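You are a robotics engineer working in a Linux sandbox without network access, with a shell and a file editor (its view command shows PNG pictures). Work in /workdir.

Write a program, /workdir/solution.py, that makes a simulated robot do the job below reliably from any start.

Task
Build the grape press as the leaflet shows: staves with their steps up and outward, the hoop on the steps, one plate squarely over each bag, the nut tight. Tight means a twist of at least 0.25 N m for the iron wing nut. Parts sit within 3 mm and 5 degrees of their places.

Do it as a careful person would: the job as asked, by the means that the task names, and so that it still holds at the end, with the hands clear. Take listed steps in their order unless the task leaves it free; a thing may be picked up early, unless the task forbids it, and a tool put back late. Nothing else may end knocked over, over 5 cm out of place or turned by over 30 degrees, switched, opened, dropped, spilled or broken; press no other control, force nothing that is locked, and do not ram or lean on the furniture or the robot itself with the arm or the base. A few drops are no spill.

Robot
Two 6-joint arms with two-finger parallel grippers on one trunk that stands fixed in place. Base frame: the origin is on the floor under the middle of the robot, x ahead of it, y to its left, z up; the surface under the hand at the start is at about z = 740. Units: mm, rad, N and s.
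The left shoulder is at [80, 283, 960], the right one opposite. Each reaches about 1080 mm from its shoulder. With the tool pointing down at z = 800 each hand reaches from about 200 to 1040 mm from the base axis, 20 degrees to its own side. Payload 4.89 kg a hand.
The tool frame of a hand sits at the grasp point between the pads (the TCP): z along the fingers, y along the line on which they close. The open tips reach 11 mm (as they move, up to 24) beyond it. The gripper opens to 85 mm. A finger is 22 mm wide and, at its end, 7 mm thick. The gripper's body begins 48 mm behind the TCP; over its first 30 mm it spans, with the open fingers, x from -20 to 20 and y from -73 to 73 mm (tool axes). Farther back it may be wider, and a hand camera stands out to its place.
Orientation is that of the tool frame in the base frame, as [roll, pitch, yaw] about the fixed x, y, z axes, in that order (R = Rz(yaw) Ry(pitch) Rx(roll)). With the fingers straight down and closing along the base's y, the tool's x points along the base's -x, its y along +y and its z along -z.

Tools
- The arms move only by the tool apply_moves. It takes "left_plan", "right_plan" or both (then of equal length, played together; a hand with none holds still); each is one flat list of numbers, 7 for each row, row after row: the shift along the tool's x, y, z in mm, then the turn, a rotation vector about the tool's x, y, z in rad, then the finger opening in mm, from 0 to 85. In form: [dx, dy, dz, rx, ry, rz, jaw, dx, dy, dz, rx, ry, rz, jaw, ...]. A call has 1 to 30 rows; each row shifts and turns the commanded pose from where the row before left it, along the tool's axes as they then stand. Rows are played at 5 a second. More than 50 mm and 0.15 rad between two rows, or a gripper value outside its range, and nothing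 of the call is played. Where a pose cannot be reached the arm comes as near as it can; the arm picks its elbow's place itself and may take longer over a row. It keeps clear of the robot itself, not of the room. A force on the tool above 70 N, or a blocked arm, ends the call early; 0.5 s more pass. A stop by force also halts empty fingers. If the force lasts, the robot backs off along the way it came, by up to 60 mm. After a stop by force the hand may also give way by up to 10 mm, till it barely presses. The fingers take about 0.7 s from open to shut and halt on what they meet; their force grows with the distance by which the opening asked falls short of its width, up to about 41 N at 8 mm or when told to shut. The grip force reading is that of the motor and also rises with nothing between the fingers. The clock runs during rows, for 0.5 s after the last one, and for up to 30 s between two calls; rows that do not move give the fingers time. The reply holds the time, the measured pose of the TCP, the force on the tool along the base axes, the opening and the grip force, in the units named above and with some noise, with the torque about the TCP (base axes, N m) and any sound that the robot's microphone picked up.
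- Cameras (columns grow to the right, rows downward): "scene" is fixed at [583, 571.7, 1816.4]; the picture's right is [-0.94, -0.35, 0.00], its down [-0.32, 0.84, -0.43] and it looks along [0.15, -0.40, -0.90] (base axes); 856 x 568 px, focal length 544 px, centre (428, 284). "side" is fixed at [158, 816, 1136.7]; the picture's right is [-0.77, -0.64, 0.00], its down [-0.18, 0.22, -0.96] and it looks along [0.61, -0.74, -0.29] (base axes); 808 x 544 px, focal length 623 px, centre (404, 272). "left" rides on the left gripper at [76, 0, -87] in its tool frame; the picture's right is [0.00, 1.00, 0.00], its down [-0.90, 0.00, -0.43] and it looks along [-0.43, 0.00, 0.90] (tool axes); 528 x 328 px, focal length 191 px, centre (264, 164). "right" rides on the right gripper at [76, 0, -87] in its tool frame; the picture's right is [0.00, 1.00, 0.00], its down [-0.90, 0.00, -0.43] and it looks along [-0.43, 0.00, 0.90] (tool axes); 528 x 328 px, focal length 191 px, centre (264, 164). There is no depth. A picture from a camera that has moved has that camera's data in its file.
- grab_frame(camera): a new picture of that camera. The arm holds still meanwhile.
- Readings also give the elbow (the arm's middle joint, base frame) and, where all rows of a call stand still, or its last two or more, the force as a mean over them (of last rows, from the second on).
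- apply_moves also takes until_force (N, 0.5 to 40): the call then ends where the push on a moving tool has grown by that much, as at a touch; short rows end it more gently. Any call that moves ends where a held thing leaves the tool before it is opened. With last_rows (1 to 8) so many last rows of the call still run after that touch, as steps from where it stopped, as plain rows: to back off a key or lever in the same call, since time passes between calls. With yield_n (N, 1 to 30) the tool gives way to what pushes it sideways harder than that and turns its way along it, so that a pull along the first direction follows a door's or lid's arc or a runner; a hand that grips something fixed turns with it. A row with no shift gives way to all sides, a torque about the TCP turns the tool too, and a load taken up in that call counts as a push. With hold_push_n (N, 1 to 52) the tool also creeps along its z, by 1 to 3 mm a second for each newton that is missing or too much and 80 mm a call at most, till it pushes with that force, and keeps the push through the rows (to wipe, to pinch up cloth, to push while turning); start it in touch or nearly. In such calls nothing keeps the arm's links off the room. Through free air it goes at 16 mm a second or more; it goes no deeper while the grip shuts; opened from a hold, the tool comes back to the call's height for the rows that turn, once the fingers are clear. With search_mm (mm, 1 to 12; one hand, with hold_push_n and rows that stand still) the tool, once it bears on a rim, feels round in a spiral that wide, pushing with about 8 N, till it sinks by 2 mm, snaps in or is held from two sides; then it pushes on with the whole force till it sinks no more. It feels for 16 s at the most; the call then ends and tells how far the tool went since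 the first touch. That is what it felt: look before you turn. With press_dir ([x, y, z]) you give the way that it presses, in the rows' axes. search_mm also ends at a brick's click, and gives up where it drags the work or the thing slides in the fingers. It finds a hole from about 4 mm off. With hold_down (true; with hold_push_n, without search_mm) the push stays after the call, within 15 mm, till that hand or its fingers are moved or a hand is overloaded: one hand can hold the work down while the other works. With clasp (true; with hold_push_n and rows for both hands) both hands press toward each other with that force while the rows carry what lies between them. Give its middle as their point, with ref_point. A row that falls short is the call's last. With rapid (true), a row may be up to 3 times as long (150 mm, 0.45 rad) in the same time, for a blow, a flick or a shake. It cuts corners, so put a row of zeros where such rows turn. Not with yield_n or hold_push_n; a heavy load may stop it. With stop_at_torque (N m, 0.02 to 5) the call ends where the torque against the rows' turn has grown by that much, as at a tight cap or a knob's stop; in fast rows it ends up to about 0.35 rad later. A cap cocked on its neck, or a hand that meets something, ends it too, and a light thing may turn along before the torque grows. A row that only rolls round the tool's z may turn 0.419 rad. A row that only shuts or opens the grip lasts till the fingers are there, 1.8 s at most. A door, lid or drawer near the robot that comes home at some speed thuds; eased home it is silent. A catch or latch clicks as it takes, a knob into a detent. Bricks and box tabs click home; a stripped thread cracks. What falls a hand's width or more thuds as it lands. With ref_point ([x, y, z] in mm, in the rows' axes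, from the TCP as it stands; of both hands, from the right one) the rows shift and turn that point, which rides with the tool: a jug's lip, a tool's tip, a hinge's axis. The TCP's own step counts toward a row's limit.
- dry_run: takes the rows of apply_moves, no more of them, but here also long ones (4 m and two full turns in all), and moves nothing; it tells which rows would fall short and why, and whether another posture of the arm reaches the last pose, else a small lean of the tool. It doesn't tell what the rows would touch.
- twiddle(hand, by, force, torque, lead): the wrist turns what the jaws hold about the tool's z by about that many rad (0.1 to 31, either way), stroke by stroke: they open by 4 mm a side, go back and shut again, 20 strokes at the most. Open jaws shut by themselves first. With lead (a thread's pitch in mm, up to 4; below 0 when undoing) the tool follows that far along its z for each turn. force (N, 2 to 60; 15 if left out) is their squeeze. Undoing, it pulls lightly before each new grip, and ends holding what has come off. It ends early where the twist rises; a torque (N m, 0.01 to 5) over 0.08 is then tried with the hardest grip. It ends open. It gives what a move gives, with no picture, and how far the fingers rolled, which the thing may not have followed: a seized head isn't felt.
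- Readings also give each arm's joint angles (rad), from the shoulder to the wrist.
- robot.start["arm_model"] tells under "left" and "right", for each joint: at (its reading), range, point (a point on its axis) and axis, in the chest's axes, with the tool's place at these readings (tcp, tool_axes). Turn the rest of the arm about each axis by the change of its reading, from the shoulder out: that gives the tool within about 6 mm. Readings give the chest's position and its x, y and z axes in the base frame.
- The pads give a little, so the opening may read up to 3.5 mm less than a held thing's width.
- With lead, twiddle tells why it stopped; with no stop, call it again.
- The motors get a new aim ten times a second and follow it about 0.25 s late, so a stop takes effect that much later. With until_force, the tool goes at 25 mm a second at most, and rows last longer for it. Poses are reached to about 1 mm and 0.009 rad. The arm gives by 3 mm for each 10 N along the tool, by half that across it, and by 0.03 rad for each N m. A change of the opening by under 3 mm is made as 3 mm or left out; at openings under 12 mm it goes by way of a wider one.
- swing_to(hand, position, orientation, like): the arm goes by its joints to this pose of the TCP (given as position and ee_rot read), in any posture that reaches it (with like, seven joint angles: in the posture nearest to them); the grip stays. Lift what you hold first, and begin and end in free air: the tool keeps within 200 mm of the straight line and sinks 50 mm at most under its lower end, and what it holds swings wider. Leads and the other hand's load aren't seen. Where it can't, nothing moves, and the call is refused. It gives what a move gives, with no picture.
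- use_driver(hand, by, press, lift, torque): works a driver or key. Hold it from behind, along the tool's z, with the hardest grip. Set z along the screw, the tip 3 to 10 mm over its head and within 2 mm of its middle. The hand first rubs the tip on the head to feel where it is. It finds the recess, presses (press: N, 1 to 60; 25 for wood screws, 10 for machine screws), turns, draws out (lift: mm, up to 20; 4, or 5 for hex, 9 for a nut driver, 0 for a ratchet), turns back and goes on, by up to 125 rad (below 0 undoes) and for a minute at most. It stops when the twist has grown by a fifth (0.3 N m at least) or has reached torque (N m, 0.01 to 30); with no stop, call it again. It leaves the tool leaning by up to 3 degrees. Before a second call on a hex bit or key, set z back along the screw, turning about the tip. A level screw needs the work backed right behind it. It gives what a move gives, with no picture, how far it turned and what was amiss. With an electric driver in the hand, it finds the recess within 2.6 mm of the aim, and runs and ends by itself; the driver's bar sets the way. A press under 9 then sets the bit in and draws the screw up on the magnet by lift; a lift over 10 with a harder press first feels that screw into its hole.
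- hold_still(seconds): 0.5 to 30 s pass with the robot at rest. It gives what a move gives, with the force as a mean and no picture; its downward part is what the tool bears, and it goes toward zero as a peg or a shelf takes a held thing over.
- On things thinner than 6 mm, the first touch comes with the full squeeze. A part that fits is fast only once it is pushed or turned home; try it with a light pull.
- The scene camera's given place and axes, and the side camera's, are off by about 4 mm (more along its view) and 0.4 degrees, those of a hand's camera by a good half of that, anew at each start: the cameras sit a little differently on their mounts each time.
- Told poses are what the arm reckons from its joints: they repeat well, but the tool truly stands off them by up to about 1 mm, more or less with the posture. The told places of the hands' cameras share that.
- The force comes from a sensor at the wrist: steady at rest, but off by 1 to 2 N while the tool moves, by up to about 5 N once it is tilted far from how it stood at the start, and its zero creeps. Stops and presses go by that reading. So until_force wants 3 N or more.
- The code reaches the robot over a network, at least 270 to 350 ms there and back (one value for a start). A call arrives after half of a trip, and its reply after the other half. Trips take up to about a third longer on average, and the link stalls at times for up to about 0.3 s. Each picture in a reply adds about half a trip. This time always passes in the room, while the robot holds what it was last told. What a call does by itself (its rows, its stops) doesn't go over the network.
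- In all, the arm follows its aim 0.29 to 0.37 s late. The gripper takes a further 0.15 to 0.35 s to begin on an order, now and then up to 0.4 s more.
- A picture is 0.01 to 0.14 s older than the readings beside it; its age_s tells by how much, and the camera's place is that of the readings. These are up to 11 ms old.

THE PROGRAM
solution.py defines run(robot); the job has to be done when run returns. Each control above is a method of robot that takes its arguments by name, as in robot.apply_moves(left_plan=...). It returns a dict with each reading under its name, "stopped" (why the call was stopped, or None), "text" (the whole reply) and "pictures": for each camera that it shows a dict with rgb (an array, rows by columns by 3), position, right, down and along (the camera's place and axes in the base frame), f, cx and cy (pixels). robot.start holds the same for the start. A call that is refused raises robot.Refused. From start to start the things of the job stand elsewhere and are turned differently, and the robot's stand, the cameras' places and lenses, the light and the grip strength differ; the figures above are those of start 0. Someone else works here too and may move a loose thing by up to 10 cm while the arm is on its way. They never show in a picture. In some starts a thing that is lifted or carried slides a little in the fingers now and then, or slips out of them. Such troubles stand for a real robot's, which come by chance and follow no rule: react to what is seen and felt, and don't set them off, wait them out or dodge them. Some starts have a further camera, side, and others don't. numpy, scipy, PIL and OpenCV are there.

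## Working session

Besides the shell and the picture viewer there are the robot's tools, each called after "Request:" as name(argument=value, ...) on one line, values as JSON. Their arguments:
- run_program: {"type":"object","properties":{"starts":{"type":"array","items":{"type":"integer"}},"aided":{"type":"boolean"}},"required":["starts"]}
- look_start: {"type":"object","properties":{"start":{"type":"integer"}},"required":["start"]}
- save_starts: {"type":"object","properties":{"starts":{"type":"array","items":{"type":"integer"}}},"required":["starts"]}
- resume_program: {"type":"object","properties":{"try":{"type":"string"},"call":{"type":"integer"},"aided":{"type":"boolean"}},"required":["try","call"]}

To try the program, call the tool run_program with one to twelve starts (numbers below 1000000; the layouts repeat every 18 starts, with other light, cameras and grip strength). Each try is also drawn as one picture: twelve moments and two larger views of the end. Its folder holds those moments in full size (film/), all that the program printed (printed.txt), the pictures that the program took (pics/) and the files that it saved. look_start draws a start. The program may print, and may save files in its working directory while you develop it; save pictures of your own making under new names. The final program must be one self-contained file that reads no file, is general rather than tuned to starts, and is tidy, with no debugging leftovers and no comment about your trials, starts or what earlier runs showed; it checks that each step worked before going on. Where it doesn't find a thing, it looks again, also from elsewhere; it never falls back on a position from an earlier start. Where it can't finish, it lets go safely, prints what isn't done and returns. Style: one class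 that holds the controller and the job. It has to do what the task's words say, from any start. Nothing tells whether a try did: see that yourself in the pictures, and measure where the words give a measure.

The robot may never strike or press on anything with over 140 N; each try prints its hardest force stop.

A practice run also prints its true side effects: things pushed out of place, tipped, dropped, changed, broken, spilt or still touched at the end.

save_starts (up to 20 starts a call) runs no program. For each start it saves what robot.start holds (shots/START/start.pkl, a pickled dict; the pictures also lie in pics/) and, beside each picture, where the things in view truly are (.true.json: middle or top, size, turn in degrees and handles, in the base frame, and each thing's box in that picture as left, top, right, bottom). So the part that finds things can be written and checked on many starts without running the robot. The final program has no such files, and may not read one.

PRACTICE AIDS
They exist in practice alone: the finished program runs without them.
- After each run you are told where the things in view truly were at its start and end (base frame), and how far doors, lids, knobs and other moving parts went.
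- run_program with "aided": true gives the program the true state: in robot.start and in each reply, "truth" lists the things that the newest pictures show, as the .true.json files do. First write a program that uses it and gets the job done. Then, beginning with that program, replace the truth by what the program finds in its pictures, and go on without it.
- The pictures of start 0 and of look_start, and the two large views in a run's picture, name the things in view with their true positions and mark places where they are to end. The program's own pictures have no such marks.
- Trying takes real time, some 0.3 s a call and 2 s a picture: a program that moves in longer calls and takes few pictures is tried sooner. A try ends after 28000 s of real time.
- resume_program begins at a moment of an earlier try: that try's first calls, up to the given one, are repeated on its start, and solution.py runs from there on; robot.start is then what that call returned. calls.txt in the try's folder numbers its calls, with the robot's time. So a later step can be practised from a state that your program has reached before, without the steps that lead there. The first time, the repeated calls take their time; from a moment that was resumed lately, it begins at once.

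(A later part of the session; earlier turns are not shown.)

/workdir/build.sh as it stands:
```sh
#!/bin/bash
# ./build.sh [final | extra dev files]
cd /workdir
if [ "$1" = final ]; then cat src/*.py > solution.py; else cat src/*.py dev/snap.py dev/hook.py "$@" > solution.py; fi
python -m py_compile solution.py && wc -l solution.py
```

```bash
cd /workdir && cat src/b_vision.py
```

```text
# ---------------------------------------------------------------- pictures

def ramp(value, low, high):
    return np.clip((value - low) / (high - low), 0, 1)


def colour_maps(rgb):
    """For each colour of the scene, how much each pixel has it, from 0 to 1."""
    logs = np.log(cv2.GaussianBlur(rgb.astype(np.float32), (0, 0), 0.7) + 8)
    red, blue = logs[..., 0] - logs[..., 1], logs[..., 2] - logs[..., 1]
    light, hue, chroma = logs.mean(axis=2), np.degrees(np.arctan2(blue, red)), np.hypot(red, blue)

    def hues(low, high):
        return ramp(hue, low - 6, low + 6) * ramp(hue, high + 6, high - 6)

    dip = cv2.morphologyEx(light, cv2.MORPH_BLACKHAT, np.ones((9, 9)))
    iron = np.maximum(ramp(light, 4.45, 4.1), ramp(dip, 0.15, 0.45)) * ramp(red, 0.32, 0.14)
    return {
        "table": ramp(red, -0.1, -0.22) * ramp(np.abs(blue), 0.3, 0.2) * (1 - iron),
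        "red": hues(-16, 14) * ramp(chroma, 0.3, 0.5),
        "wood": hues(-88, -42) * ramp(chroma, 0.14, 0.28),
        "bar": hues(-46, -16) * ramp(chroma, 0.2, 0.35) * ramp(light, 4.9, 4.6),
        "purple": hues(12, 100) * ramp(chroma, 0.04, 0.14),
        "iron": iron * ramp(blue, 0.5, 0.3),
        "white": ramp(light, 4.7, 5.0) * ramp(chroma, 0.2, 0.12),
        "blue": hues(110, 150) * ramp(chroma, 0.4, 0.6),
    }


def make_view(picture):
    pose = frame(picture["position"])
    axes = np.column_stack([picture["right"], picture["down"], picture["along"]])
    pose[:3, :3] = Rotation.from_matrix(axes).as_matrix()
    rgb = np.asarray(picture["rgb"])
    return Record(pose=pose, told=pose, focal=picture["f"], hand=None, maps=colour_maps(rgb),
                  centre=np.array([picture["cx"], picture["cy"]]) - 0.5,
                  image=cv2.GaussianBlur(rgb.astype(np.float32), (0, 0), 0.5),
                  free=np.pad(np.ones(np.array(rgb.shape[:2]) - 4, np.float32), 2))


def project(view, points, camera=None):
    camera = view.pose if camera is None else camera
    seen = (points - camera[:3, 3]) @ camera[:3, :3]
    return view.centre + view.focal * seen[..., :2] / np.maximum(seen[..., 2:], 1)


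def sample(image, pixels):
    """The image's values at a list or a grid of pixel positions; 0 outside of it."""
    grid = np.clip(pixels, -9, 9999).astype(np.float32).reshape(len(pixels), -1, 2)
    return cv2.remap(image, grid, None, cv2.INTER_LINEAR).reshape(pixels.shape[:-1]
                                                                  + image.shape[2:])


def mask_out(view, mask, solids, margin):
    """Clears the pixels of the mask that these solids cover."""
    for solid in solids:
        if ((solid - view.pose[:3, 3]) @ view.pose[:3, 2]).min() > 5:
            pixels = np.clip(project(view, solid), -9999, 9999).round().astype(np.int32)
            cv2.fillConvexPoly(mask, cv2.convexHull(pixels), 0)
            cv2.polylines(mask, [cv2.convexHull(pixels)], True, 0, 2 * margin + 1)


def unexplained(view, things):
    """The view without the pixels that known things account for."""
    rest = Record(**vars(view))
    rest.free = view.free.copy()
    for thing in things:
        mask_out(view, rest.free, [apply(thing.pose, solid) for solid in thing.shape.solids], 1)
    return rest


def in_sight(view, points, things):
    """Which points lie in the usable picture and are hidden by none of the things."""
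    if not len(points):
        return np.zeros(0, bool)
    seen = sample(view.free, project(view, points)) > 0.99
    eye = view.pose[:3, 3]
    for thing in things:
        rays = points - eye
        middle = apply(thing.pose, thing.shape.middle) - eye
        share = np.clip(rays @ middle / (rays * rays).sum(axis=1), 0, 1)
        near = seen & (norm(rays * share[:, None] - middle, axis=1) < thing.shape.radius)
        if near.any():
            back = inv(thing.pose)
            seen[near] = ~hides(thing.shape, apply(back, points[near]), apply(back, eye))
    return seen


def match_edges(view, thing, others, reach):
    """Pairs the thing's visible edge points with the picture's edges within reach pixels."""
    edges, pose = thing.shape.edges, thing.pose
    eye = apply(inv(pose), view.pose[:3, 3])
    rays = (eye - edges.points) / norm(eye - edges.points, axis=1, keepdims=True)
    first, second = (edges.first * rays).sum(axis=1), (edges.second * rays).sum(axis=1)
    outline = (first * second < 0) & ~edges.nook
    inner = np.where(edges.nook, np.maximum(first, second) > 0.1,
                     edges.sharp & (np.minimum(first, second) > 0.05))
    chosen = np.flatnonzero(outline | inner)
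    nudged = edges.points + 0.15 * edges.out
    chosen = chosen[in_sight(view, apply(pose, nudged[chosen]), [thing] + others)]
    outline = outline[chosen]
    outline[outline] = ~hides(thing.shape, (nudged - 300 * rays)[chosen[outline]], eye)
    if reach > 3:
        chosen, outline = chosen[outline], outline[outline]
    if len(chosen) < 4:
        return None
    points = edges.points[chosen]
    pixels = project(view, apply(pose, points))
    along = project(view, apply(pose, points + edges.tangents[chosen])) - pixels
    length = norm(along, axis=1)
    along /= length[:, None] + 1e-9
    normals = along[:, ::-1] * (-1, 1)
    outward = project(view, apply(pose, points + edges.out[chosen])) - pixels
    normals *= np.where((outward * normals).sum(axis=1) < 0, -1, 1)[:, None]

    steps = np.arange(-reach - 1, reach + 1.01, 0.5)
    grid = pixels[:, None] + steps[:, None] * normals[:, None]
    profile = sum(sample(view.image, grid + side * along[:, None]) for side in (-0.8, 0, 0.8)) / 3
    slope = norm(profile[:, 2:] - profile[:, :-2], axis=2)
    before, here, after = slope[:, :-2], slope[:, 1:-1], slope[:, 2:]
    grid, steps = grid[:, 2:-2], steps[2:-2]
    own = np.minimum(sum(view.maps[colour] for colour in set(thing.shape.colours)), 1)
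    inside, outside = (sample(own, grid + side * normals[:, None]) for side in (-1.5, 2))
    fitting = np.where(outline[:, None], 0.03 + inside * (1 - 0.7 * outside), 1)
    score = (here * fitting * (here >= before) * (here > after) * np.exp(-(steps / reach) ** 2)
             * (sample(view.free, grid) > 0.99))
    best = np.arange(len(points)), score.argmax(axis=1)
    bend = np.minimum(before[best] - 2 * here[best] + after[best], -1e-6)
    offsets = steps[best[1]] + 0.5 * np.clip(0.5 * (before[best] - after[best]) / bend, -1, 1)
    strength = ramp(here[best], 3, 18) * (score[best] > 0) * ramp(fitting[best], 0.03, 0.25)
    cover = np.minimum(1, length * 2)
    return Record(view=view, thing=thing, points=points, normals=normals, cover=cover,
                  targets=pixels + offsets[:, None] * normals, weights=strength * np.sqrt(cover),
                  outline=outline, hit=(np.abs(offsets) < 1) & (strength > 0.2))


def misfit(match, pose, camera=None):
    pixels = project(match.view, apply(pose, match.points), camera)
    return ((pixels - match.targets) * match.normals).sum(axis=1) * match.weights


def robust_solve(residuals, start, scale):
    return least_squares(residuals, start, loss="cauchy", f_scale=scale, max_nfev=12,
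                         x_scale="jac").x


def fit_pose(views, group, others, play, axes=None, reaches=(9, 6, 4, 2.5, 1.5, 1.5)):
    """Moves a rigid group of things onto their edges in the views.

    play says how far they may be off, as shifts and turns of the frame axes. Returns the
    share of their outline that the pictures confirm, and how many points were in sight.
    """
    if axes is None:
        axes = frame(apply(group[0].pose, group[0].shape.middle))
    play = np.array(play, float)
    loose = np.flatnonzero(play)
    starts = {id(thing): inv(axes) @ thing.pose for thing in group}

    def moved(values):
        change = np.zeros(6)
        change[loose] = values * play[loose]
        return axes @ frame(change[:3], change[3:])

    def residuals(values):
        pose = moved(values)
        return np.concatenate([misfit(m, pose @ starts[id(m.thing)]) for m in matches] + [values])

    values = np.zeros(len(loose))
    for reach in reaches:
        matches = [match_edges(view, thing, others + [t for t in group if t is not thing], reach)
                   for view in views for thing in group]
        matches = [match for match in matches if match]
        if not matches:
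            return 0.0, 0
        if len(loose):
            values = robust_solve(residuals, values, reach / 3.5)
        for thing in group:
            thing.pose = moved(values) @ starts[id(thing)]
    cover = np.concatenate([match.cover * match.outline for match in matches])
    hits = np.concatenate([match.hit for match in matches])
    return float(cover @ hits / (cover.sum() + 15)), float(cover.sum())


def search(views, shape, rest, heights, low, high, yaws, count=1, cell=3.0):
    """The likeliest poses of a shape lying as in rest, as (score, pose), best first.

    Level cuts through the shape must show its colour from all sides, and their
    surroundings must not.
    """
    xs, ys = (np.arange(a, b, cell) for a, b in zip(low, high))
    half = int(norm(apply(rest, shape.cloud)[:, :2], axis=1).max() / cell) + 6
    span = np.arange(-half, half + 1) * cell
    layers = []
    for height in heights:
        cut = depths(shape, apply(inv(rest), box(span, span, [height])))
        colour = shape.colours[np.bincount(cut.argmin(axis=1)[cut.min(axis=1) < 0]).argmax()]
        inside = (cut.min(axis=1) < 1).reshape(len(span), -1).astype(np.uint8)
        away = cv2.distanceTransform(1 - inside, cv2.DIST_L2, 3) * cell
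        around = (away > 4) & (away < 14)
        kernel = (inside / inside.sum() - around / around.sum()).astype(np.float32)
        points = box(xs, ys, [TABLE + height]).reshape(len(xs), len(ys), 3)
        votes, weights = 0, 0.3
        for view in views:
            pixels = project(view, points)
            weight = (sample(view.free, pixels) * view.focal
                      / norm(points - view.pose[:3, 3], axis=2))
            votes = votes + weight * sample(view.maps[colour] - view.maps["table"], pixels)
            weights = weights + weight
        layers.append((np.maximum(votes / weights, -0.2).astype(np.float32), kernel))
    scores = np.zeros((len(yaws), len(xs), len(ys)), np.float32)
    for (index, yaw), (evidence, kernel) in itertools.product(enumerate(yaws), layers):
        spin = cv2.getRotationMatrix2D((half, half), np.degrees(yaw), 1)
        scores[index] += cv2.filter2D(evidence, -1, cv2.warpAffine(kernel, spin, kernel.shape),
                                      borderType=cv2.BORDER_CONSTANT) / len(layers)
    best, turns, found = scores.max(axis=0), scores.argmax(axis=0), []
    for _ in range(count):
        i, j = np.unravel_index(best.argmax(), best.shape)
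        pose = frame((xs[i], ys[j], TABLE), (0, 0, yaws[turns[i, j]]))
        found.append((float(best[i, j]), pose @ rest))
        best[np.hypot(*np.meshgrid(xs - xs[i], ys - ys[j], indexing="ij"))
             < min(shape.radius, 150)] = -1
    return found


def calibrate(views, things):
    """Finds how a camera sits off its told place, from views of a fixed group of things."""
    play = np.array([3, 3, 3, 0.006, 0.006, 0.006, 20, 20, 0.2])
    starts = [thing.pose for thing in things]

    def unpacked(values):
        values = values * play
        shift = starts[0] @ frame((*values[6:8], 0), (0, 0, values[8])) @ inv(starts[0])
        return frame(values[:3], values[3:6]), shift

    def residuals(values):
        error, shift = unpacked(values)
        return np.concatenate([misfit(match, shift @ start, match.view.told @ error)
                               for match, start in matches] + [values])

    values = np.zeros(9)
    for reach in (10, 6, 3.5, 2, 1.5, 1.5):
        matches = [(match_edges(view, thing, [t for t in things if t is not thing], reach), start)
                   for view in views for thing, start in zip(things, starts)]
        matches = [(match, start) for match, start in matches if match]
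        values = robust_solve(residuals, values, reach / 3.5)
        error, shift = unpacked(values)
        for view in views:
            view.pose = view.told @ error
        for thing, start in zip(things, starts):
            thing.pose = shift @ start
    return error
```

```bash
cd /workdir && cat src/c_arm.py src/d_grips.py
```

```text
# ---------------------------------------------------------------- arms and paths

DOWN = frame(turn=(0, PI, 0))
SHOULDER = {hand: np.array([60.0, 420.0 * SIDE[hand], 960.0]) for hand in HANDS}
UPPER_ARM, FOREARM, WRIST_ASIDE, WRIST_AHEAD, HAND_LENGTH = 425.0, 392.0, 134.0, 100.0, 242.0
SPIN_LIMIT = 2.98
MAP_LOW, MAP_SIZE = (330, -760), (1000, 1520)
MARGINS = np.array([0, 2, 4, 7, 12, 20, 32])
BALL = thinned(lathe([(np.sin(a), np.cos(a)) for a in np.linspace(0, PI, 7)], circle(12)), 0.3)


def joints_for(hand, tools):
    """Heading, shoulder, elbow, pitch, roll and spin for tool poses, and which are in reach."""
    tools = np.array(tools)
    x, y, z = (tools[:, :3, 3] - HAND_LENGTH * tools[:, :3, 2] - SHOULDER[hand]).T
    out = np.maximum(np.hypot(x, y), 2 * WRIST_ASIDE)
    heading = np.arctan2(y, x) + SIDE[hand] * np.arcsin(WRIST_ASIDE / out)
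    turn = (Rotation.from_euler("z", -heading[:, None])
            * Rotation.from_matrix((tools @ DOWN)[:, :3, :3]))
    pitch, roll, spin = turn.as_euler("YXZ").T
    ahead = np.sqrt(out ** 2 - WRIST_ASIDE ** 2) - WRIST_AHEAD * np.cos(pitch)
    up = z + WRIST_AHEAD * np.sin(pitch)
    cosine = (ahead ** 2 + up ** 2 - UPPER_ARM ** 2 - FOREARM ** 2) / (2 * UPPER_ARM * FOREARM)
    elbow = np.arccos(np.clip(cosine, -1, 1))
    shoulder = np.arctan2(ahead, up) - np.arctan2(FOREARM * np.sin(elbow),
                                                  UPPER_ARM + FOREARM * np.cos(elbow))
    fine = ((elbow > 0.17) & (elbow < 2.45) & (out > 2.5 * WRIST_ASIDE) & (pitch > -1.35)
            & (pitch < 0.85) & (np.abs(roll) < 1.15) & (np.abs(spin) < SPIN_LIMIT + 0.02))
    return np.column_stack([heading, shoulder, elbow, pitch, roll, spin]), fine


def postures(hand, joints):
    """The tool poses at these joint angles, and the middles of balls that fill the arm."""
    heading, shoulder, elbow, pitch = joints.T[:4, :, None]
    up = np.array([0, 0, 1])
    ahead = np.cos(heading) * (1, 0, 0) + np.sin(heading) * (0, 1, 0)
    bend = SHOULDER[hand] + UPPER_ARM * (np.sin(shoulder) * ahead + np.cos(shoulder) * up)
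    first = bend + FOREARM * (np.sin(shoulder + elbow) * ahead + np.cos(shoulder + elbow) * up)
    second = first + WRIST_ASIDE * SIDE[hand] * np.cross(ahead, up)
    third = second + WRIST_AHEAD * (np.cos(pitch) * ahead - np.sin(pitch) * up)
    tools = np.tile(np.eye(4), (len(joints), 1, 1))
    turn = Rotation.from_euler("z", heading) * Rotation.from_euler("YXZ", joints[:, 3:])
    tools[:, :3, :3] = turn.as_matrix() @ DOWN[:3, :3]
    tools[:, :3, 3] = third + HAND_LENGTH * tools[:, :3, 2]
    links = [(bend, first, 7), (first, second, 3), (second, third, 3),
             (third, third + 70 * tools[:, :3, 2], 2)]
    return tools, np.stack([a + (b - a) * share for a, b, count in links
                            for share in np.linspace(0, 1, count)], axis=1)


def map_cells(points):
    x, y = (np.clip(points[..., i] - MAP_LOW[i], 0, MAP_SIZE[i] - 1).astype(np.int32) for i in (0, 1))
    return x * MAP_SIZE[1] + y


def relief(things):
    """Maps of how high one must be to keep each of the margins from the things and the table."""
    heights = np.full(MAP_SIZE, TABLE, np.float32)
    for thing in things:
        points = apply(thing.pose, thing.shape.cloud).astype(np.float32)
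        np.maximum.at(heights.reshape(-1), map_cells(points), points[:, 2])
    layers = []
    for margin, step in zip(MARGINS[1:], np.diff(MARGINS)):
        span = np.arange(-step, step + 1)
        heights = cv2.dilate(heights, np.uint8(np.hypot(*np.meshgrid(span, span)) < step + 0.3))
        layers.append(heights.ravel() + np.float32(0.9 * margin - 1))
    return np.array(layers)


def placed(poses, cloud):
    """The cloud of points at each of the poses."""
    poses = poses.astype(np.float32)
    return cloud.astype(np.float32) @ poses[:, :3, :3].transpose(0, 2, 1) + poses[:, None, :3, 3]


def room(layers, clouds):
    """For each cloud of points, the widest margin that it keeps."""
    cells, heights = map_cells(clouds), clouds[..., 2]
    near = np.nonzero(heights <= layers[-1][cells])
    kept = np.full(len(clouds), len(layers))
    np.minimum.at(kept, near[0], (heights[near] > layers[:, cells[near]]).sum(axis=0))
    return MARGINS[kept]


def arm_room(hand, joints, layers, cloud):
    """The margin that the arm and the cloud that rides on its tool keep at each posture."""
    tools, balls = postures(hand, joints)
    arm = (balls[:, 3:, None] + 60 * BALL).reshape(len(tools), -1, 3)
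    return np.minimum(room(layers, placed(tools, cloud)), room(layers, arm))


def tool_room(hand, tools, layers, cloud):
    """The same for tool poses; it is -1 where they are out of reach."""
    joints, fine = joints_for(hand, tools)
    margins = np.full(len(joints), -1)
    if fine.any():
        margins[fine] = arm_room(hand, joints[fine], layers, cloud)
    return margins


def stride(first, second):
    """About how far the hand's points travel between two postures."""
    return norm((first - second) * (800, 700, 400, 300, 250, 110), axis=-1)


def route(hand, start, goal, layers, cloud, risk):
    """The cheapest clear way between two tool poses, or None.

    It is a list of legs, each with its postures and their margins. Narrow places cost
    extra, and so does what risk says of the tool poses.
    """
    poses = [start, goal]
    for end in (start, goal):
        home = (SHOULDER[hand] - end[:3, 3]) * (1, 1, 0)
        home /= norm(home)
        shifts = [home * back + (0, 0, up) for back, up in
                  ((0, 30), (0, 60), (0, 100), (0, 140), (0, 200), (40, 0), (40, 100), (90, 40),
                   (90, 150), (160, 120), (160, 240))]
        shifts += [np.array([45 * np.cos(a), 45 * np.sin(a), 15]) for a in circle(8)]
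        poses += [frame(shift) @ end for shift in shifts + [-70 * end[:3, 2], -140 * end[:3, 2]]]
    nodes, fine = joints_for(hand, poses)
    margins = arm_room(hand, nodes, layers, cloud)
    least = min(4, *margins[:2])
    nodes = np.vstack([nodes[:2], nodes[2:][(fine & (margins >= max(least, 4)))[2:]]])
    costs, legs = 1.35 * stride(nodes[:, None], nodes) + 50, {}
    for _ in range(400):
        total, came = dijkstra(costs, indices=0, return_predecessors=True)
        if total[1] > 1e5:
            break
        way = [1]
        while way[0]:
            way.insert(0, came[way[0]])
        pairs = list(zip(way, way[1:]))
        if all(pair in legs for pair in pairs):
            return [legs[pair] for pair in pairs]
        for a, b in set(pairs) - set(legs):
            length = stride(nodes[a], nodes[b])
            joints = np.linspace(nodes[a], nodes[b], int(length / 14) + 3)
            margins = arm_room(hand, joints, layers, cloud)
            away = np.minimum(stride(joints, nodes[0]), stride(joints, nodes[1]))
            needed = np.where(away < 25, least, np.where(away < 220, max(least, 2), 12))
            dear = 3 * ramp(margins, 32, 2) ** 2 + risk(postures(hand, joints)[0])
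            costs[a, b] = length * (1 + dear.mean()) + 50 + 1e6 * (margins < needed).any()
            legs[a, b] = Record(joints=joints, margins=margins)
    return None


def paced(hand, leg, speed):
    """Tool poses along a leg, a row apart: slow at its ends and in narrow places."""
    tools = postures(hand, leg.joints)[0]
    steps = np.array([gap(a, b) for a, b in zip(tools, tools[1:])])
    way = np.append(0, np.cumsum(np.maximum(steps[:, 0], steps[:, 1] * 320) + 1e-6))
    limits = np.clip(leg.margins * 2.0, 10, speed)
    limits[[0, -1]] = 5
    marks = [0.0]
    while marks[-1] < way[-1]:
        pace = np.sqrt(limits ** 2 + 16 * np.abs(way - marks[-1])).min()
        marks.append(marks[-1] + min(pace, speed))
    marks = np.array(marks[1:]) * way[-1] / marks[-1]
    joints = np.column_stack([np.interp(marks, way, column) for column in leg.joints.T])
    return list(postures(hand, joints)[0])


# ---------------------------------------------------------------- parts and their grips

BACK_OFF, LIFT, SPARE = 50.0, 25.0, 6
PARTS = {
    "leaflet": Record(count=1, cuts=(4,), yaws=np.arange(-0.7, 0.71, 0.035)),
    "jug": Record(count=1, cuts=(40, 120), yaws=(0,)),
    "rack": Record(count=2, cuts=(19,), yaws=circle(120)[:60]),
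    "block": Record(count=1, cuts=(10, 24), yaws=(0,), hover=62),
    "plate": Record(count=2, cuts=(11, 35), yaws=circle(48), hover=100),
    "bag": Record(count=2, cuts=(8, 42), yaws=circle(48), hover=24),
    "hoop": Record(count=1, cuts=(3, 13), yaws=circle(72)[:36], hover=32),
    "nut": Record(count=1, cuts=(10, 20), yaws=circle(48)[:24], hover=12),
    "stave": Record(count=0, hover=24),
}


def make_thing(kind, pose):
    return Record(kind=kind, shape=model(kind), pose=pose, rack=None, place=None)


def pointing_down(position, yaw=0.0):
    return frame(position) @ yawed(yaw) @ DOWN


def pinches(width, opening, choices):
    """A family of grips of one width.

    A choice is the point under the finger tips, the yaw of the hand, its lean about
    the line on which the fingers close, and a cost.
    """
    poses = [pointing_down(np.add(point, (0, 0, 11 * abs(np.sin(lean)))), yaw)
             @ frame(turn=(0, lean, 0)) @ frame((0, 0, -finger_tip(width)))
             for point, yaw, lean, _ in choices]
    return Record(width=width, opening=opening, poses=np.array(poses),
                  costs=np.array([choice[3] for choice in choices]))


@lru_cache(None)
def grips(kind):
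    """The families of grips for a kind of part, in the part's frame."""
    across, along, leans = (PI / 2, -PI / 2), (0, PI), np.radians(np.arange(-48, 49, 12))
    every = itertools.product
    if kind == "stave":
        return [pinches(8, 17, [((-3, 0, STEP + 2), yaw, lean, 3 * lean ** 2)
                                for yaw, lean in every(across, leans)]),
                pinches(28, 37, [((0, 0, 72), yaw, lean, 2 + 2 * lean ** 2)
                                 for yaw, lean in every(along, leans)])]
    if kind == "bag":
        return [pinches(43, 52, [((39.7, aside, 17), yaw, lean,
                                  (lean - 0.2) ** 2 + (aside / 14) ** 2 + np.sin(yaw) * lean * aside / 10)
                                 for yaw, lean, aside in every(across, leans, range(-24, 25, 4))])]
    if kind == "hoop":
        return [pinches(5, 18, [((0, 95.5 * end, 2), yaw, lean, 3 * lean ** 2 + (np.sin(yaw) * end < 0) / 2)
                                for end, yaw, lean in every((1, -1), across, leans[1:-1])])]
    if kind == "plate":
        return [pinches(16, 22, [((34.2, aside, height), yaw, lean,
                                  2 * lean ** 2 + (aside / 30) ** 2 + (height - 16) / 10)
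                                 for yaw, lean, aside, height
                                 in every(across, leans, range(-27, 28, 9), (16, 26.5))])]
    if kind == "block":
        return [pinches(39, 49, [((0, 0, 13.5), yaw, lean, 3 * lean ** 2)
                                 for yaw, lean in every(circle(12), leans)])]
    return [pinches(32, 42, [((0, 0, 3), yaw, lean, 3 * lean ** 2)
                             for yaw, lean in every(across, leans)])]


def places(kind):
    """Where the parts of a kind go, in the press's frame; each place lists its equal poses."""
    plate_rest = FLOOR + BAG_TOP
    if kind == "stave":
        angles = sorted(circle(12) - 11 * PI / 12, key=abs)
        return [[yawed(angle) @ frame((SOCKET_RADIUS, 0, FLOOR))] for angle in angles]
    if kind in ("bag", "plate"):
        return [[frame((0, 0, FLOOR if kind == "bag" else plate_rest), (0, 0, yaw))]
                for yaw in (0, PI)]
    height, yaws = {"hoop": (FLOOR + STEP, (0, PI)), "block": (plate_rest + PLATE_TOP, circle(12)),
                    "nut": (SPINDLE_TOP - 3, circle(12))}[kind]
    return [[frame((0, 0, height), (0, 0, yaw)) for yaw in yaws]]


def grip_costs(hand, family, pose, layers, costs, rise=None):
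    """Adds to the grips' costs that of taking a part at the pose, or of lowering it by rise."""
    cloud = gripper(family.opening if rise else family.opening + SPARE).cloud
    tools, rise = pose @ family.poses, rise or LIFT
    stations = [tools, lifted(tools, rise), tools @ frame((0, 0, -BACK_OFF)),
                lifted(tools, rise / 2), tools @ frame((0, 0, -BACK_OFF / 2))]
    for station in stations[:3]:
        joints, fine = joints_for(hand, station)
        costs = costs + np.where(fine, 0.3 * ramp(joints[:, 2], 0.45, 0.17), np.inf)
    least = np.full(len(costs), MARGINS[-1])
    for station in stations:
        left = np.isfinite(costs) & (least > 0)
        if left.any():
            least[left] = np.minimum(least[left], tool_room(hand, station[left], layers, cloud))
    return costs + np.where(least > 0, 2 / np.maximum(least, 1), np.inf)
```

```bash
cd /workdir && cat src/e_job.py
```

```text
# ---------------------------------------------------------------- the job

# Where a hand looks from: ahead of the press, to its own side, over the table, and its yaw.
SURVEY_POSES = ((-60, 430, 370, 0), (-10, 190, 370, 0), (-60, 0, 235, 1.0), (-60, 0, 235, -1.7),
                (-60, 0, 235, -2.95), (-60, 0, 150, -0.3))


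class Trouble(Exception):
    """A step did not go as planned."""


class PressBuilder:
    """Drives the two arms and builds the press."""

    def __init__(self, robot):
        self.robot, self.reading = robot, dict(robot.start)
        self.aim = {hand: self.tool(hand) for hand in HANDS}
        self.jaw = dict.fromkeys(HANDS, 85)
        self.camera_error, self.table = {}, None
        self.mount = {hand: inv(self.tool(hand)) @ make_view(robot.start["pictures"][hand]).told
                      for hand in HANDS}
        self.things, self.press, self.load = [], None, None

    # ------------------------------------------------------------ moving

    def tool(self, hand):
        turn = Rotation.from_euler("xyz", self.reading[hand + "_ee_rot"])
        return frame(self.reading[hand + "_position"], turn.as_rotvec())

    def play(self, hand, poses, **options):
        """Moves through the poses, a row each; tells why it stopped early, if it did."""
        for first in range(0, len(poses), 30):
            rows = []
            for pose in poses[first:first + 30]:
                step = inv(self.aim[hand]) @ pose
                rows += [*step[:3, 3], *turn_of(step), self.jaw[hand]]
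                self.aim[hand] = pose
            plan = {hand + "_plan": [float(value) for value in rows]}
            self.reading.update(self.robot.apply_moves(**plan, **options))
            if self.reading["stopped"]:
                self.aim[hand] = self.tool(hand)
                return self.reading["stopped"]
        return None

    def line(self, hand, goal, speed=20.0, **options):
        """Moves straight to the goal, by at most speed mm a row."""
        start = self.aim[hand]
        distance, angle = gap(start, goal)
        count = int(max(distance / speed, angle / 0.1) * 1.4) + 1
        shares = np.arange(1, count + 1) / count
        shares -= 0.06 * np.sin(2 * PI * shares)
        return self.play(hand, [blend(start, goal, share) for share in shares] + [goal], **options)

    def set_jaw(self, hand, opening):
        self.jaw[hand] = opening
        self.play(hand, [self.aim[hand]])
        return self.reading[hand + "_gripper_width"]

    def others(self, *left_out):
        return [thing for thing in self.things if all(thing is not other for other in left_out)]

    def travel(self, hand, goal):
        """Goes to the goal on a clear way, with what the hand holds."""
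        load = self.load if self.load and self.load.hand == hand else None
        cloud = gripper(load.family.width if load else self.jaw[hand]).cloud
        if load:
            cloud = np.vstack([cloud, apply(load.offset, thinned(load.thing.shape.cloud, 4))])

        def risk(tools):
            if not load:
                return np.zeros(1)
            middles = (tools @ load.offset)[:, :3] @ (*load.thing.shape.middle, 1)
            beyond = (middles[:, :2] @ self.table[:, :2].T + self.table[:, 2]).max(axis=1)
            return 2 * ramp(beyond, -20, 20) + ramp(middles[:, 2] - TABLE, 100, 400)

        layers = relief(self.others(load.thing) if load else self.things)
        legs = route(hand, self.aim[hand], goal, layers, cloud, risk)
        if legs is None:
            raise Trouble("there is no clear way for the arm")
        for leg in legs:
            poses = paced(hand, leg, 36 if load else 45)
            stopped = self.play(hand, poses + poses[-1:] * (leg is legs[-1]))
            if stopped:
                raise Trouble(f"the arm was stopped: {stopped}")

    def park(self, hand):
        rest = pointing_down((430, 480 * SIDE[hand], TABLE + 370))
        if gap(self.aim[hand], rest)[0] > 5:
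            self.travel(hand, rest)

    # ------------------------------------------------------------ looking

    def view_of(self, camera, picture):
        """A picture with its camera's true place, and with the robot masked out."""
        view = make_view(picture)
        view.camera = camera
        for hand in HANDS:
            solids = gripper(int(np.clip(self.reading[hand + "_gripper_width"], 0, 85))).solids
            if hand == camera:
                view.tool = view.told @ inv(self.mount[hand])
                view.pose = view.told @ self.camera_error.get(hand, np.eye(4))
                mask_out(view, view.free, [apply(view.tool, solid) for solid in solids[:12]],
                         2 if hand in self.camera_error else 5)
            else:
                tool = self.tool(hand)
                balls = postures(hand, joints_for(hand, [tool])[0])[1][0]
                mask_out(view, view.free, [apply(tool, solid) for solid in solids]
                         + [ball + 68 * BALL for ball in balls], 3)
        return view

    def look(self, camera):
        return self.view_of(camera, self.robot.grab_frame(camera=camera)["pictures"][camera])

    def look_from(self, hand, pose):
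        self.travel(hand, pose)
        return self.look(hand)

    def find(self, kind, views, low, high):
        """Adds the things of a kind that the views show, and tells how many it found."""
        part, found = PARTS[kind], []
        rest = [unexplained(view, self.things) for view in views]
        for score, pose in search(rest, model(kind), np.eye(4), part.cuts, low, high, part.yaws,
                                  part.count + 2):
            hand = "left" if pose[1, 3] > self.press.pose[1, 3] else "right"
            near = [view for view in views if view.camera == hand]
            for turn in (0, PI) if kind == "rack" and score > 0.5 else (0,):
                group = [make_thing(kind, pose @ yawed(turn))]
                for slot in range(6) if kind == "rack" and score > 0.5 else ():
                    group.append(make_thing(
                        "stave", group[0].pose @ frame(((slot - 2.5) * RACK_PITCH, 0, RACK_FLOOR))))
                    group[-1].rack = group[0]
                share, _ = fit_pose(near, group, self.things,
                                    (8, 8, 0, 0, 0, 0.15 * (len(part.yaws) > 1)))
                found.append((score + share, group))
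        taken = []
        for merit, group in sorted(found, key=lambda item: -item[0]):
            if (merit > 0.9 and len(taken) < part.count
                    and all(gap(group[0].pose, pose)[0] > 30 for pose in taken)):
                taken.append(group[0].pose)
                self.things += group
        return len(taken)

    def survey(self):
        """Finds the press, calibrates both hand cameras on it, and finds all other things."""
        views = [self.view_of(*item) for item in self.robot.start["pictures"].items()]
        _, pose = search(views, model("press"), np.eye(4), [44], (450, -350), (1050, 350), [0])[0]
        middle = pose[:3, 3]
        clutter = make_shape([("wood", box((-250, 180), (-600, 600), (0, 110)))], 12)
        fixed = [make_thing("press", pose), make_thing("spindle", pose)]
        self.press, self.things = fixed[0], fixed + [Record(shape=clutter, pose=pose)]
        views = [view for view in views if view.camera not in HANDS]
        self.park("right")
        for hand in HANDS:
            side = SIDE[hand]
            poses = [pointing_down(middle + (ahead, aside * side, height), yaw * side)
                     for ahead, aside, height, yaw in SURVEY_POSES]
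            own = [self.look_from(hand, pose) for pose in poses]
            pose = search(own, model("press"), np.eye(4), [44], middle[:2] - 150,
                          middle[:2] + 150, [0])[0][1]
            for thing in fixed:
                thing.pose = pose
            self.camera_error[hand] = calibrate(own, fixed)
            views += own
            self.park(hand)
        views.append(self.look("scene"))
        self.things = fixed
        for kind, part in PARTS.items():
            if part.count:
                self.find(kind, views, middle[:2] - (230, 640), middle[:2] + (520, 640))
        feet = np.vstack([apply(thing.pose, thing.shape.cloud)[:, :2] for thing in self.things])
        self.table = ConvexHull(feet).equations

    def confirm(self, view, thing):
        """Corrects a resting thing's pose from a close view; tells whether it is there."""
        group = [thing]
        if thing.rack:
            group = [thing.rack] + [other for other in self.things if other.rack is thing.rack]
        before = [member.pose for member in group]
        turn = 0 if thing.kind == "block" else 0.06
        share, seen = fit_pose([view], group, self.others(*group), (4, 4, 0, 0, 0, turn))
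        if thing.rack:
            share, seen = fit_pose([view], [thing], self.others(thing), [0] * 6, reaches=[1.5])
        print("confirm", thing.kind, round(share, 2), round(seen), np.round(gap(before[0], group[0].pose), 3))
        if share < 0.45:
            for member, pose in zip(group, before):
                member.pose = pose
        return share >= 0.45

    # ------------------------------------------------------------ picking and placing

    def transfer(self, thing, start, goals, rise, layers):
        """The cheapest way to take a thing from a pose to one of the goals, or None."""
        best = None
        for hand, family in itertools.product(HANDS, grips(thing.kind)):
            taking = grip_costs(hand, family, start, layers, family.costs)
            for goal in goals if np.isfinite(taking).any() else ():
                costs = grip_costs(hand, family, goal, layers, taking, rise)
                turns = (joints_for(hand, start @ family.poses)[0]
                         - joints_for(hand, goal @ family.poses)[0])[:, 5]
                costs += 0.05 * np.abs(turns) + 0.3 * (SIDE[hand] * (start - goal)[1, 3] < 0)
                if costs.min() < (best.cost if best else np.inf):
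                    best = Record(thing=thing, hand=hand, family=family, goal=goal, rise=rise,
                                  grip=family.poses[costs.argmin()], cost=costs.min())
        return best

    def free_spots(self, thing, layers):
        """Places on the table with room for the thing, those near it and the press first."""
        middle, reach = self.press.pose[:3, 3], norm(np.ptp(thing.shape.cloud, axis=0)[:2]) / 2
        spots = middle + box(range(-200, 301, 20), range(-560, 561, 20), [0])
        disc = lathe([(radius, 32) for radius in np.linspace(0, reach, 6)], circle(16))
        inside = (spots[:, :2] @ self.table[:, :2].T + self.table[:, 2]).max(axis=1) < -reach - 25
        spots = spots[inside & (room(layers, spots[:, None] + disc) >= 32)]
        spots = spots[np.argsort(norm(spots - middle, axis=1) + norm(spots - (450, 0, TABLE), axis=1)
                                 + norm(spots - thing.pose[:3, 3], axis=1))]
        chosen = []
        for spot in spots:
            if all(norm(spot - other) > 70 for other in chosen):
                chosen.append(spot)
        return chosen[:10]

    def relay(self, thing, goals, rise, layers):
        """The way to a spot on the table from which a new grip reaches a goal, or None."""
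        centred = frame(-thing.shape.middle * (1, 1, 0))
        best, best_cost = None, np.inf
        for count, spot in enumerate(self.free_spots(thing, layers)):
            for yaw in circle(8) if count < 3 or not best else ():
                rest = frame(spot, (0, 0, yaw)) @ centred
                first = self.transfer(thing, thing.pose, [rest], LIFT, layers)
                second = first and self.transfer(thing, rest, goals, rise, layers)
                if second and first.cost + second.cost < best_cost:
                    best, best_cost = first, first.cost + second.cost
        return best

    def pick(self, move):
        hand, thing, back = move.hand, move.thing, frame((0, 0, -BACK_OFF))
        self.park(HANDS[hand == "left"])
        self.jaw[hand] = move.family.opening + SPARE
        if not self.confirm(self.look_from(hand, thing.pose @ move.grip @ back), thing):
            raise Trouble(f"the {thing.kind} is not where it was")
        tool = thing.pose @ move.grip
        self.line(hand, tool @ back @ frame((0, 0, 8)))
        if self.line(hand, tool, until_force=8):
            raise Trouble(f"the fingers met something on the way to the {thing.kind}")
        width = self.set_jaw(hand, 0)
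        if not -5 < width - move.family.width < 3:
            raise Trouble(f"the fingers did not close on the {thing.kind}")
        move.offset = inv(self.tool(hand)) @ thing.pose
        move.offset[1, 3] = inv(move.grip)[1, 3]
        self.load, thing.rack = move, None
        self.line(hand, lifted(self.aim[hand], LIFT), 10)

    def inspect_load(self, view):
        """Corrects how the held thing sits between the pads."""
        load = self.load
        thing = load.thing
        thing.pose = view.tool @ load.offset
        pads = view.tool @ frame((0, 0, finger_tip(load.family.width) - 8))
        share, seen = fit_pose([view], [thing], self.others(thing), (3, 0.3, 2, 0.004, 0.04, 0.01),
                               pads)
        change = inv(view.tool @ load.offset @ inv(pads) @ pads) @ thing.pose
        d = inv(pads) @ thing.pose @ inv(load.offset) @ inv(view.tool) @ pads
        print("inspect", thing.kind, round(share, 2), round(seen), d[:3, 3], np.degrees(turn_of(d)))
        if share > 0.4:
            load.offset = inv(view.tool) @ thing.pose

    def press_shift(self, view):
        """How far the press is seen to stand from where it is known to be."""
        group = [make_thing(thing.kind, thing.pose) for thing in self.things[:2]]
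        share, seen = fit_pose([view], group, self.things[2:], (1.5, 1.5, 0, 0, 0, 0),
                               reaches=(3, 2, 1.5))
        print("press", round(share, 2), round(seen), (group[0].pose - self.press.pose)[:2, 3])
        return group[0].pose @ inv(self.press.pose)

    def seat(self):
        load = self.load
        hand = load.hand
        self.travel(hand, lifted(load.goal, load.rise) @ inv(load.offset))
        for attempt in range(3):
            view = self.look(hand)
            self.inspect_load(view)
            goal = self.press_shift(view) @ load.goal if load.final else load.goal
            tool = goal @ inv(load.offset)
            self.line(hand, lifted(tool, load.rise - 2))
            self.line(hand, lifted(tool, -4), until_force=6)
            height = (self.tool(hand) - tool)[2, 3]
            print("seat height", round(height, 2))
            if height < 3:
                load.thing.pose = goal
                return
            self.line(hand, lifted(tool, load.rise))
        raise Trouble(f"the {load.thing.kind} does not go into its place")

    def release(self):
        load, self.load = self.load, None
        self.set_jaw(load.hand, load.family.opening)
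        self.line(load.hand, self.aim[load.hand] @ frame((0, 0, -BACK_OFF)))

    def choose(self, kind, goals):
        """The next move that brings a loose part of the kind to the goals, or nearer."""
        loose = [thing for thing in self.things if thing.kind == kind and thing.place is None]
        loose.sort(key=lambda thing: gap(thing.pose, goals[0])[0])
        rise, moves = PARTS[kind].hover, []
        for thing in loose:
            if len(moves) < 3:
                move = self.transfer(thing, thing.pose, goals, rise, relief(self.others(thing)))
                moves += [move] if move else []
        for move in sorted(moves, key=lambda move: move.cost):
            move.final = True
            return move
        for thing in loose:
            move = self.relay(thing, goals, rise, relief(self.others(thing)))
            if move:
                move.final = False
                return move
        raise Trouble(f"no grip takes a {kind} to its place")

    def install(self, kind, goals):
        goals = [self.press.pose @ goal for goal in goals]
        for _ in range(3):
            move = self.choose(kind, goals)
            g = move.grip
            print("MOVE", kind, move.hand, move.thing.pose[:3, 3], move.goal[:3, 3], "w", move.family.width,
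                  "grip", g[:3, 3], g[:3, 2], "cam", g[:3, 0], "cost", round(move.cost, 2), move.final)
            self.pick(move)
            self.seat()
            self.release()
            self.confirm(self.look(move.hand), move.thing)
            if move.final:
                move.thing.place = move.goal
                return

    def build(self):
        self.survey()
        for kind in ("bag", "stave", "hoop", "plate", "block"):
            for goals in places(kind):
                self.install(kind, goals)


def run(robot):
    PressBuilder(robot).build()
```

```bash
cd /workdir && cat dev/hook.py dev/snap.py dev/base.py dev/t_plan.py dev/t_cal.py; ls runs runs/008_start5
```

```text
# ---- dev hook
import pickle as _pk, time as _time, traceback as _tb
np.set_printoptions(precision=2,suppress=True,linewidth=200)
class _Spy:
    def __init__(s,r):
        s.r=r;s.start=r.start;s.Refused=r.Refused;s.n=0;s.log=[];s.owner=None;s.t0=_time.time()
        s.keep('start',{},r.start)
    def keep(s,name,kw,o):
        d={k:v for k,v in o.items() if k!='pictures'}
        d['pictures']={c:{k:v for k,v in p.items() if k!='rgb'} for c,p in o.get('pictures',{}).items()}
        s.log.append((name,kw,d))
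    def __getattr__(s,name):
        f=getattr(s.r,name)
        def g(**kw):
            s.n+=1
            try: o=f(**kw)
            except s.Refused as e:
                print(f'#{s.n} REFUSED {name} {e}');s.log.append((name,kw,str(e)));raise
            s.keep(name,kw,o)
            if name!='grab_frame' and name!='dry_run':
                h='left' if 'left_plan' in kw or kw.get('hand')=='left' else 'right'
                n=len(kw.get(h+'_plan',[]))//7;opt={k:v for k,v in kw.items() if 'plan' not in k}
                extra=[l for l in o['text'].splitlines() if (l.split(':')[0] not in s.start or l.startswith('sound')) and 'joints allow' not in l]
                print(f"#{s.n} t{o['t']:.0f} {h[0]} n{n}",np.array(o[h+'_position']).round(1),'F',o[h+'_force'],'w',o[h+'_gripper_width'],o[h+'_grasp_force'],opt or '',o['stopped'] or '',' | '.join(extra)[:260])
            else: print(f'#{s.n} {name}',kw.get('camera',''))
            return o
        return g
_install=PressBuilder.install
def _snap_install(self,kind,goals):
    n=self.robot.n;open(f'state_{n:04d}.pkl','wb').write(snapshot(self));print('==== STEP',kind,'after call',n)
    return _install(self,kind,goals)
PressBuilder.install=_snap_install
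_look=PressBuilder.look
def _snap_look(self,camera):
    if self.table is not None: open(f'look_{self.robot.n+1:04d}.pkl','wb').write(snapshot(self))
    return _look(self,camera)
PressBuilder.look=_snap_look
_run=run
def run(robot):
    spy=_Spy(robot)
    try: (globals().get('dev_run') or _run)(spy)
    except Exception: _tb.print_exc(file=__import__('sys').stdout)
    finally:
        _pk.dump(spy.log,open('log.pkl','wb'))
        print('real time',round(_time.time()-spy.t0),'cpu',round(_time.process_time()))
        print(' '*2500)

import pickle as _pk, io as _io
KINDS_=('press','spindle','stave','rack','bag','hoop','plate','block','nut','leaflet','jug')
def snapshot(b):
    ids={id(model(k)):k for k in KINDS_}
    class P(_pk.Pickler):
        def persistent_id(s,o): return ids.get(id(o))
    f=_io.BytesIO();d={k:v for k,v in vars(b).items() if k!='robot' and not callable(v)}
    d['reading']={k:v for k,v in d['reading'].items() if k!='pictures'}
    P(f).dump(d);return f.getvalue()
def restore(b,data):
    class U(_pk.Unpickler):
        def persistent_load(s,k): return model(k)
    vars(b).update(U(_io.BytesIO(data)).load())
import pickle,sys,time,json,glob,os
exec(''.join(open(f).read() for f in sorted(glob.glob('/workdir/src/*.py'))))
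np.set_printoptions(precision=2,suppress=True,linewidth=200)
sys.path.insert(0,'/workdir/dev')
from eng import sheet
from geo import load
def tool_of(d,h): return frame(d[h+'_position'],Rotation.from_euler('xyz',d[h+'_ee_rot']).as_rotvec())
def start(s): return pickle.load(open(f'/workdir/shots/{s}/start.pkl','rb'))
def overlay(v,things,scale=3,crop=None,rot=True,others=()):
    im=cv2.resize(np.clip(v.image,0,255).astype(np.uint8),None,fx=scale,fy=scale,interpolation=cv2.INTER_CUBIC);allp=[]
    for t in things:
        m=match_edges(v,t,[o for o in list(things)+list(others) if o is not t],1.5)
        if not m: continue
        px=project(v,apply(t.pose,m.points));allp.append(px)
        for q,h,o in zip(px,m.hit,m.outline):
            cv2.circle(im,tuple(int(round(x*16)) for x in (q+.5)*scale-.5),14,((0,255,0) if o else (0,255,255)) if h else (255,0,255) if o else (255,255,0),-1,cv2.LINE_AA,4)
    if crop is True and allp:
        a=np.vstack(allp);crop=[*np.maximum(a.min(0)-12,0),*(a.max(0)+12)]
    if crop and crop is not True: im=im[int(crop[1]*scale):int(crop[3]*scale),int(crop[0]*scale):int(crop[2]*scale)]
    return im[::-1,::-1] if rot else im
def load_log(run):
    L=pickle.load(open(f'/workdir/runs/{run}/log.pkl','rb'))
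    files={}
    for f in sorted(glob.glob(f'/workdir/runs/{run}/pics/*.png')):
        files.setdefault(os.path.basename(f)[4:-4],[]).append(f)
    for name,kw,d in L:
        if isinstance(d,str): continue
        for c,p in d['pictures'].items():
            k=[f for f in files[c] if np.abs(np.array(json.load(open(f[:-3]+'json'))['position'])-p['position']).max()<0.06][0]
            files[c].remove(k);p['rgb']=cv2.imread(k)[...,::-1].copy();p['file']=k
    return L
class Replay:
    class Refused(Exception): pass
    def __init__(s,run,at=0):
        s.L=load_log(run);s.start=s.L[0][2];s.n=at
    def __getattr__(s,name):
        def g(**kw):
            s.n+=1
            assert s.L[s.n][0]==name,(s.n,s.L[s.n][0],name)
            return s.L[s.n][2]
        return g
def views_of(run,b=None):
    r=Replay(run);b=b or PressBuilder(r);vs=[]
    for n,(name,kw,d) in enumerate(r.L):
        if isinstance(d,str): continue
        b.reading.update(d)
        for c,p in d['pictures'].items():
            v=b.view_of(c,p);v.n=n;v.rgb=p['rgb'];vs.append(v)
    return b,vs
def truth(s):
    return json.load(open(glob.glob(f'/workdir/shots/{s%18}/pics/*scene.true.json')[0]))
def world(run):
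    f=f'/workdir/dev/cache_{run}.pkl'
    r=Replay(run);b=PressBuilder(r)
    if os.path.exists(f): restore(b,pickle.load(open(f,'rb')));return b
    pics=[(n,kw['camera']) for n,(name,kw,d) in enumerate(r.L) if name=='grab_frame']
    def look(c):
        n,cc=pics.pop(0);assert cc==c;b.reading.update(r.L[n-1][2]);return b.view_of(c,r.L[n][2]['pictures'][c])
    b.travel=lambda *a:None;b.look=look;b.survey();del b.travel,b.look
    pickle.dump(snapshot(b),open(f,'wb'));return b
exec(open('/workdir/dev/snap.py').read())
exec(open('base.py').read())
for run in sorted(glob.glob('../runs/00[78]_*'))[int(sys.argv[1]):int(sys.argv[2])]:
    run=run[8:];t0=time.time();b=world(run);print(run,[t.kind for t in b.things if t.kind!='stave'],len(b.things),f'{time.time()-t0:.0f}s')
    for kind in ("bag", "stave", "hoop", "plate", "block","nut"):
        for goals in places(kind):
            t0=time.time();goals=[b.press.pose@g for g in goals]
            for _ in range(2):
                m=b.choose(kind,goals);g=m.grip
                if kind not in('stave','bag') or m.cost>1.5 and kind!='bag' or not m.final: print('  ',kind,m.hand,m.thing.pose[:2,3].round(),m.goal[:2,3].round(),'w',m.family.width,g[:3,3].round(),g[:3,2],'cam',g[:3,0],f'{m.cost:.2f} {time.time()-t0:.1f}s','' if m.final else 'RELAY')
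                m.thing.pose=m.goal;m.thing.rack=None
                if m.final: m.thing.place=m.goal;break
exec(open('base.py').read())
ims=[]
for run in sorted(glob.glob('../runs/00[78]_*')):
    run=run[8:];b,vs=views_of(run)
    t0=time.time()
    sc,pose=search(vs,model('press'),np.eye(4),[44],(450,-350),(1050,350),[0])[0]
    o=[]
    for h in HANDS:
        hv=[v for v in vs if v.camera==h][-6:]
        th=[make_thing('press',pose),make_thing('spindle',pose)]
        e=calibrate(hv,th)
        sh=fit_pose(hv,th[:1],th[1:],[0]*6,reaches=[1.5])
        per=[]
        for v in hv:
            v.pose=v.told@e
            t2=[make_thing(t.kind,t.pose) for t in th]
            fit_pose([v],t2[:1],t2[1:],(3,3,3,0,0,.02),axes=th[0].pose,reaches=(2.5,1.5,1.5));per.append((t2[0].pose-th[0].pose)[:3,3].round(1).tolist())
        print(run,h,f'{sc:.2f}',pose[:2,3],th[0].pose[:2,3],f'{np.degrees(yaw_of(th[0].pose)):.2f}',e[:3,3],turn_of(e)*1000,np.round(sh,2),per,f'{time.time()-t0:.1f}')
        if len(ims)<4: ims+=[overlay(hv[1],th,3,True),overlay(hv[3],th,2.5,True)]
sheet(ims,W=1500)
runs:
002_start1
003_start0
004_start0
005_start0
006_start0
006_start1
007_start0
008_start1
008_start11
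008_start13
008_start16
008_start2
008_start5
008_start6
008_start9

runs/008_start5:
calls.txt
film
film.png
log.pkl
pics
printed.txt
solution.py
```

```bash
cd /workdir && ./build.sh
```

```text
1158 solution.py
```

Request:
run_program(starts=[0,2])

```text
start 0: the program ran to its end; ended at 242 s after 100 calls; force stops 0; side effects: press stave10 is still touched; picture: runs/009_start0/film.png
truly, at the start (base frame, mm): stave middle [689.0, 220.0, 796.0], turned 165.0 degrees; stave middle [733.0, 208.0, 796.0], turned 165.0 degrees; stave middle [778.0, 196.0, 796.0], turned 165.0 degrees; stave middle [822.0, 183.0, 796.0], turned 165.0 degrees; stave middle [867.0, 171.0, 796.0], turned 165.0 degrees; stave middle [911.0, 159.0, 796.0], turned 165.0 degrees; stave middle [650.0, -191.0, 796.0], turned -154.0 degrees; stave middle [691.0, -170.0, 796.0], turned -154.0 degrees; stave middle [732.0, -150.0, 796.0], turned -154.0 degrees; stave middle [774.0, -129.0, 796.0], turned -154.0 degrees; stave middle [815.0, -109.0, 796.0], turned -154.0 degrees; stave middle [856.0, -88.0, 796.0], turned -154.0 degrees; iron hoop middle [768.0, 419.0, 748.0], turned -21.0 degrees; grape bag middle [587.0, 307.0, 765.0], turned 79.0 degrees; half plate middle [878.0, -325.0, 759.0], turned -21.0 degrees; grape bag middle [656.0, -400.0, 765.0], turned -96.0 degrees
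truly, at the end (base frame, mm): stave middle [689.0, 220.0, 796.0], turned 165.0 degrees; stave middle [733.0, 208.0, 796.0], turned 165.0 degrees; stave middle [778.0, 196.0, 796.0], turned 165.0 degrees; stave middle [822.0, 183.0, 796.0], turned 165.0 degrees; stave middle [867.0, 171.0, 796.0], turned 165.0 degrees; stave middle [911.0, 159.0, 796.0], turned 165.0 degrees; stave middle [650.0, -191.0, 796.0], turned -154.0 degrees; stave middle [691.0, -170.0, 796.0], turned -154.0 degrees; stave middle [732.0, -150.0, 796.0], turned -154.0 degrees; stave middle [824.0, -20.0, 835.0], turned -15.0 degrees; stave middle [825.0, 20.0, 860.0], turned 15.0 degrees; stave middle [856.0, -88.0, 796.0], turned -154.0 degrees; iron hoop middle [768.0, 419.0, 748.0], turned -21.0 degrees; grape bag middle [712.0, -1.0, 810.0], turned 89.0 degrees; half plate middle [878.0, -325.0, 759.0], turned -21.0 degrees; grape bag middle [791.0, 2.0, 810.0], turned -90.0 degrees

start 2: the program ran to its end; ended at 212 s after 86 calls; force stops 0; side effects: press stave11 is still touched; picture: runs/009_start2/film.png
truly, at the start (base frame, mm): stave middle [554.0, 306.0, 796.0], turned 177.0 degrees; stave middle [600.0, 304.0, 796.0], turned 177.0 degrees; stave middle [646.0, 302.0, 796.0], turned 177.0 degrees; stave middle [692.0, 300.0, 796.0], turned 177.0 degrees; stave middle [738.0, 298.0, 796.0], turned 177.0 degrees; stave middle [784.0, 296.0, 796.0], turned 177.0 degrees; stave middle [511.0, -67.0, 796.0], turned -174.0 degrees; stave middle [557.0, -62.0, 796.0], turned -174.0 degrees; stave middle [603.0, -56.0, 796.0], turned -174.0 degrees; stave middle [649.0, -51.0, 796.0], turned -174.0 degrees; stave middle [694.0, -46.0, 796.0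], turned -174.0 degrees; stave middle [740.0, -41.0, 796.0], turned -174.0 degrees; iron hoop middle [730.0, 471.0, 748.0], turned 93.0 degrees; grape bag middle [487.0, 131.0, 765.0], turned -92.0 degrees; half plate middle [730.0, -226.0, 759.0], turned -102.0 degrees; grape bag middle [502.0, -236.0, 765.0], turned -78.0 degrees
truly, at the end (base frame, mm): stave middle [554.0, 306.0, 796.0], turned 177.0 degrees; stave middle [600.0, 304.0, 796.0], turned 177.0 degrees; stave middle [646.0, 302.0, 796.0], turned 177.0 degrees; stave middle [692.0, 300.0, 796.0], turned 177.0 degrees; stave middle [738.0, 298.0, 796.0], turned 177.0 degrees; stave middle [784.0, 296.0, 796.0], turned 177.0 degrees; stave middle [511.0, -67.0, 796.0], turned -174.0 degrees; stave middle [557.0, -62.0, 796.0], turned -174.0 degrees; stave middle [603.0, -56.0, 796.0], turned -174.0 degrees; stave middle [649.0, -51.0, 796.0], turned -174.0 degrees; stave middle [694.0, -46.0, 796.0], turned -174.0 degrees; stave middle [723.0, 82.0, 854.0], turned -15.0 degrees; iron hoop middle [730.0, 471.0, 748.0], turned 93.0 degrees; grape bag middle [609.0, 99.0, 810.0], turned 90.0 degrees; half plate middle [730.0, -226.0, 759.0], turned -102.0 degrees; grape bag middle [690.0, 98.0, 810.0], turned -90.0 degrees
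```

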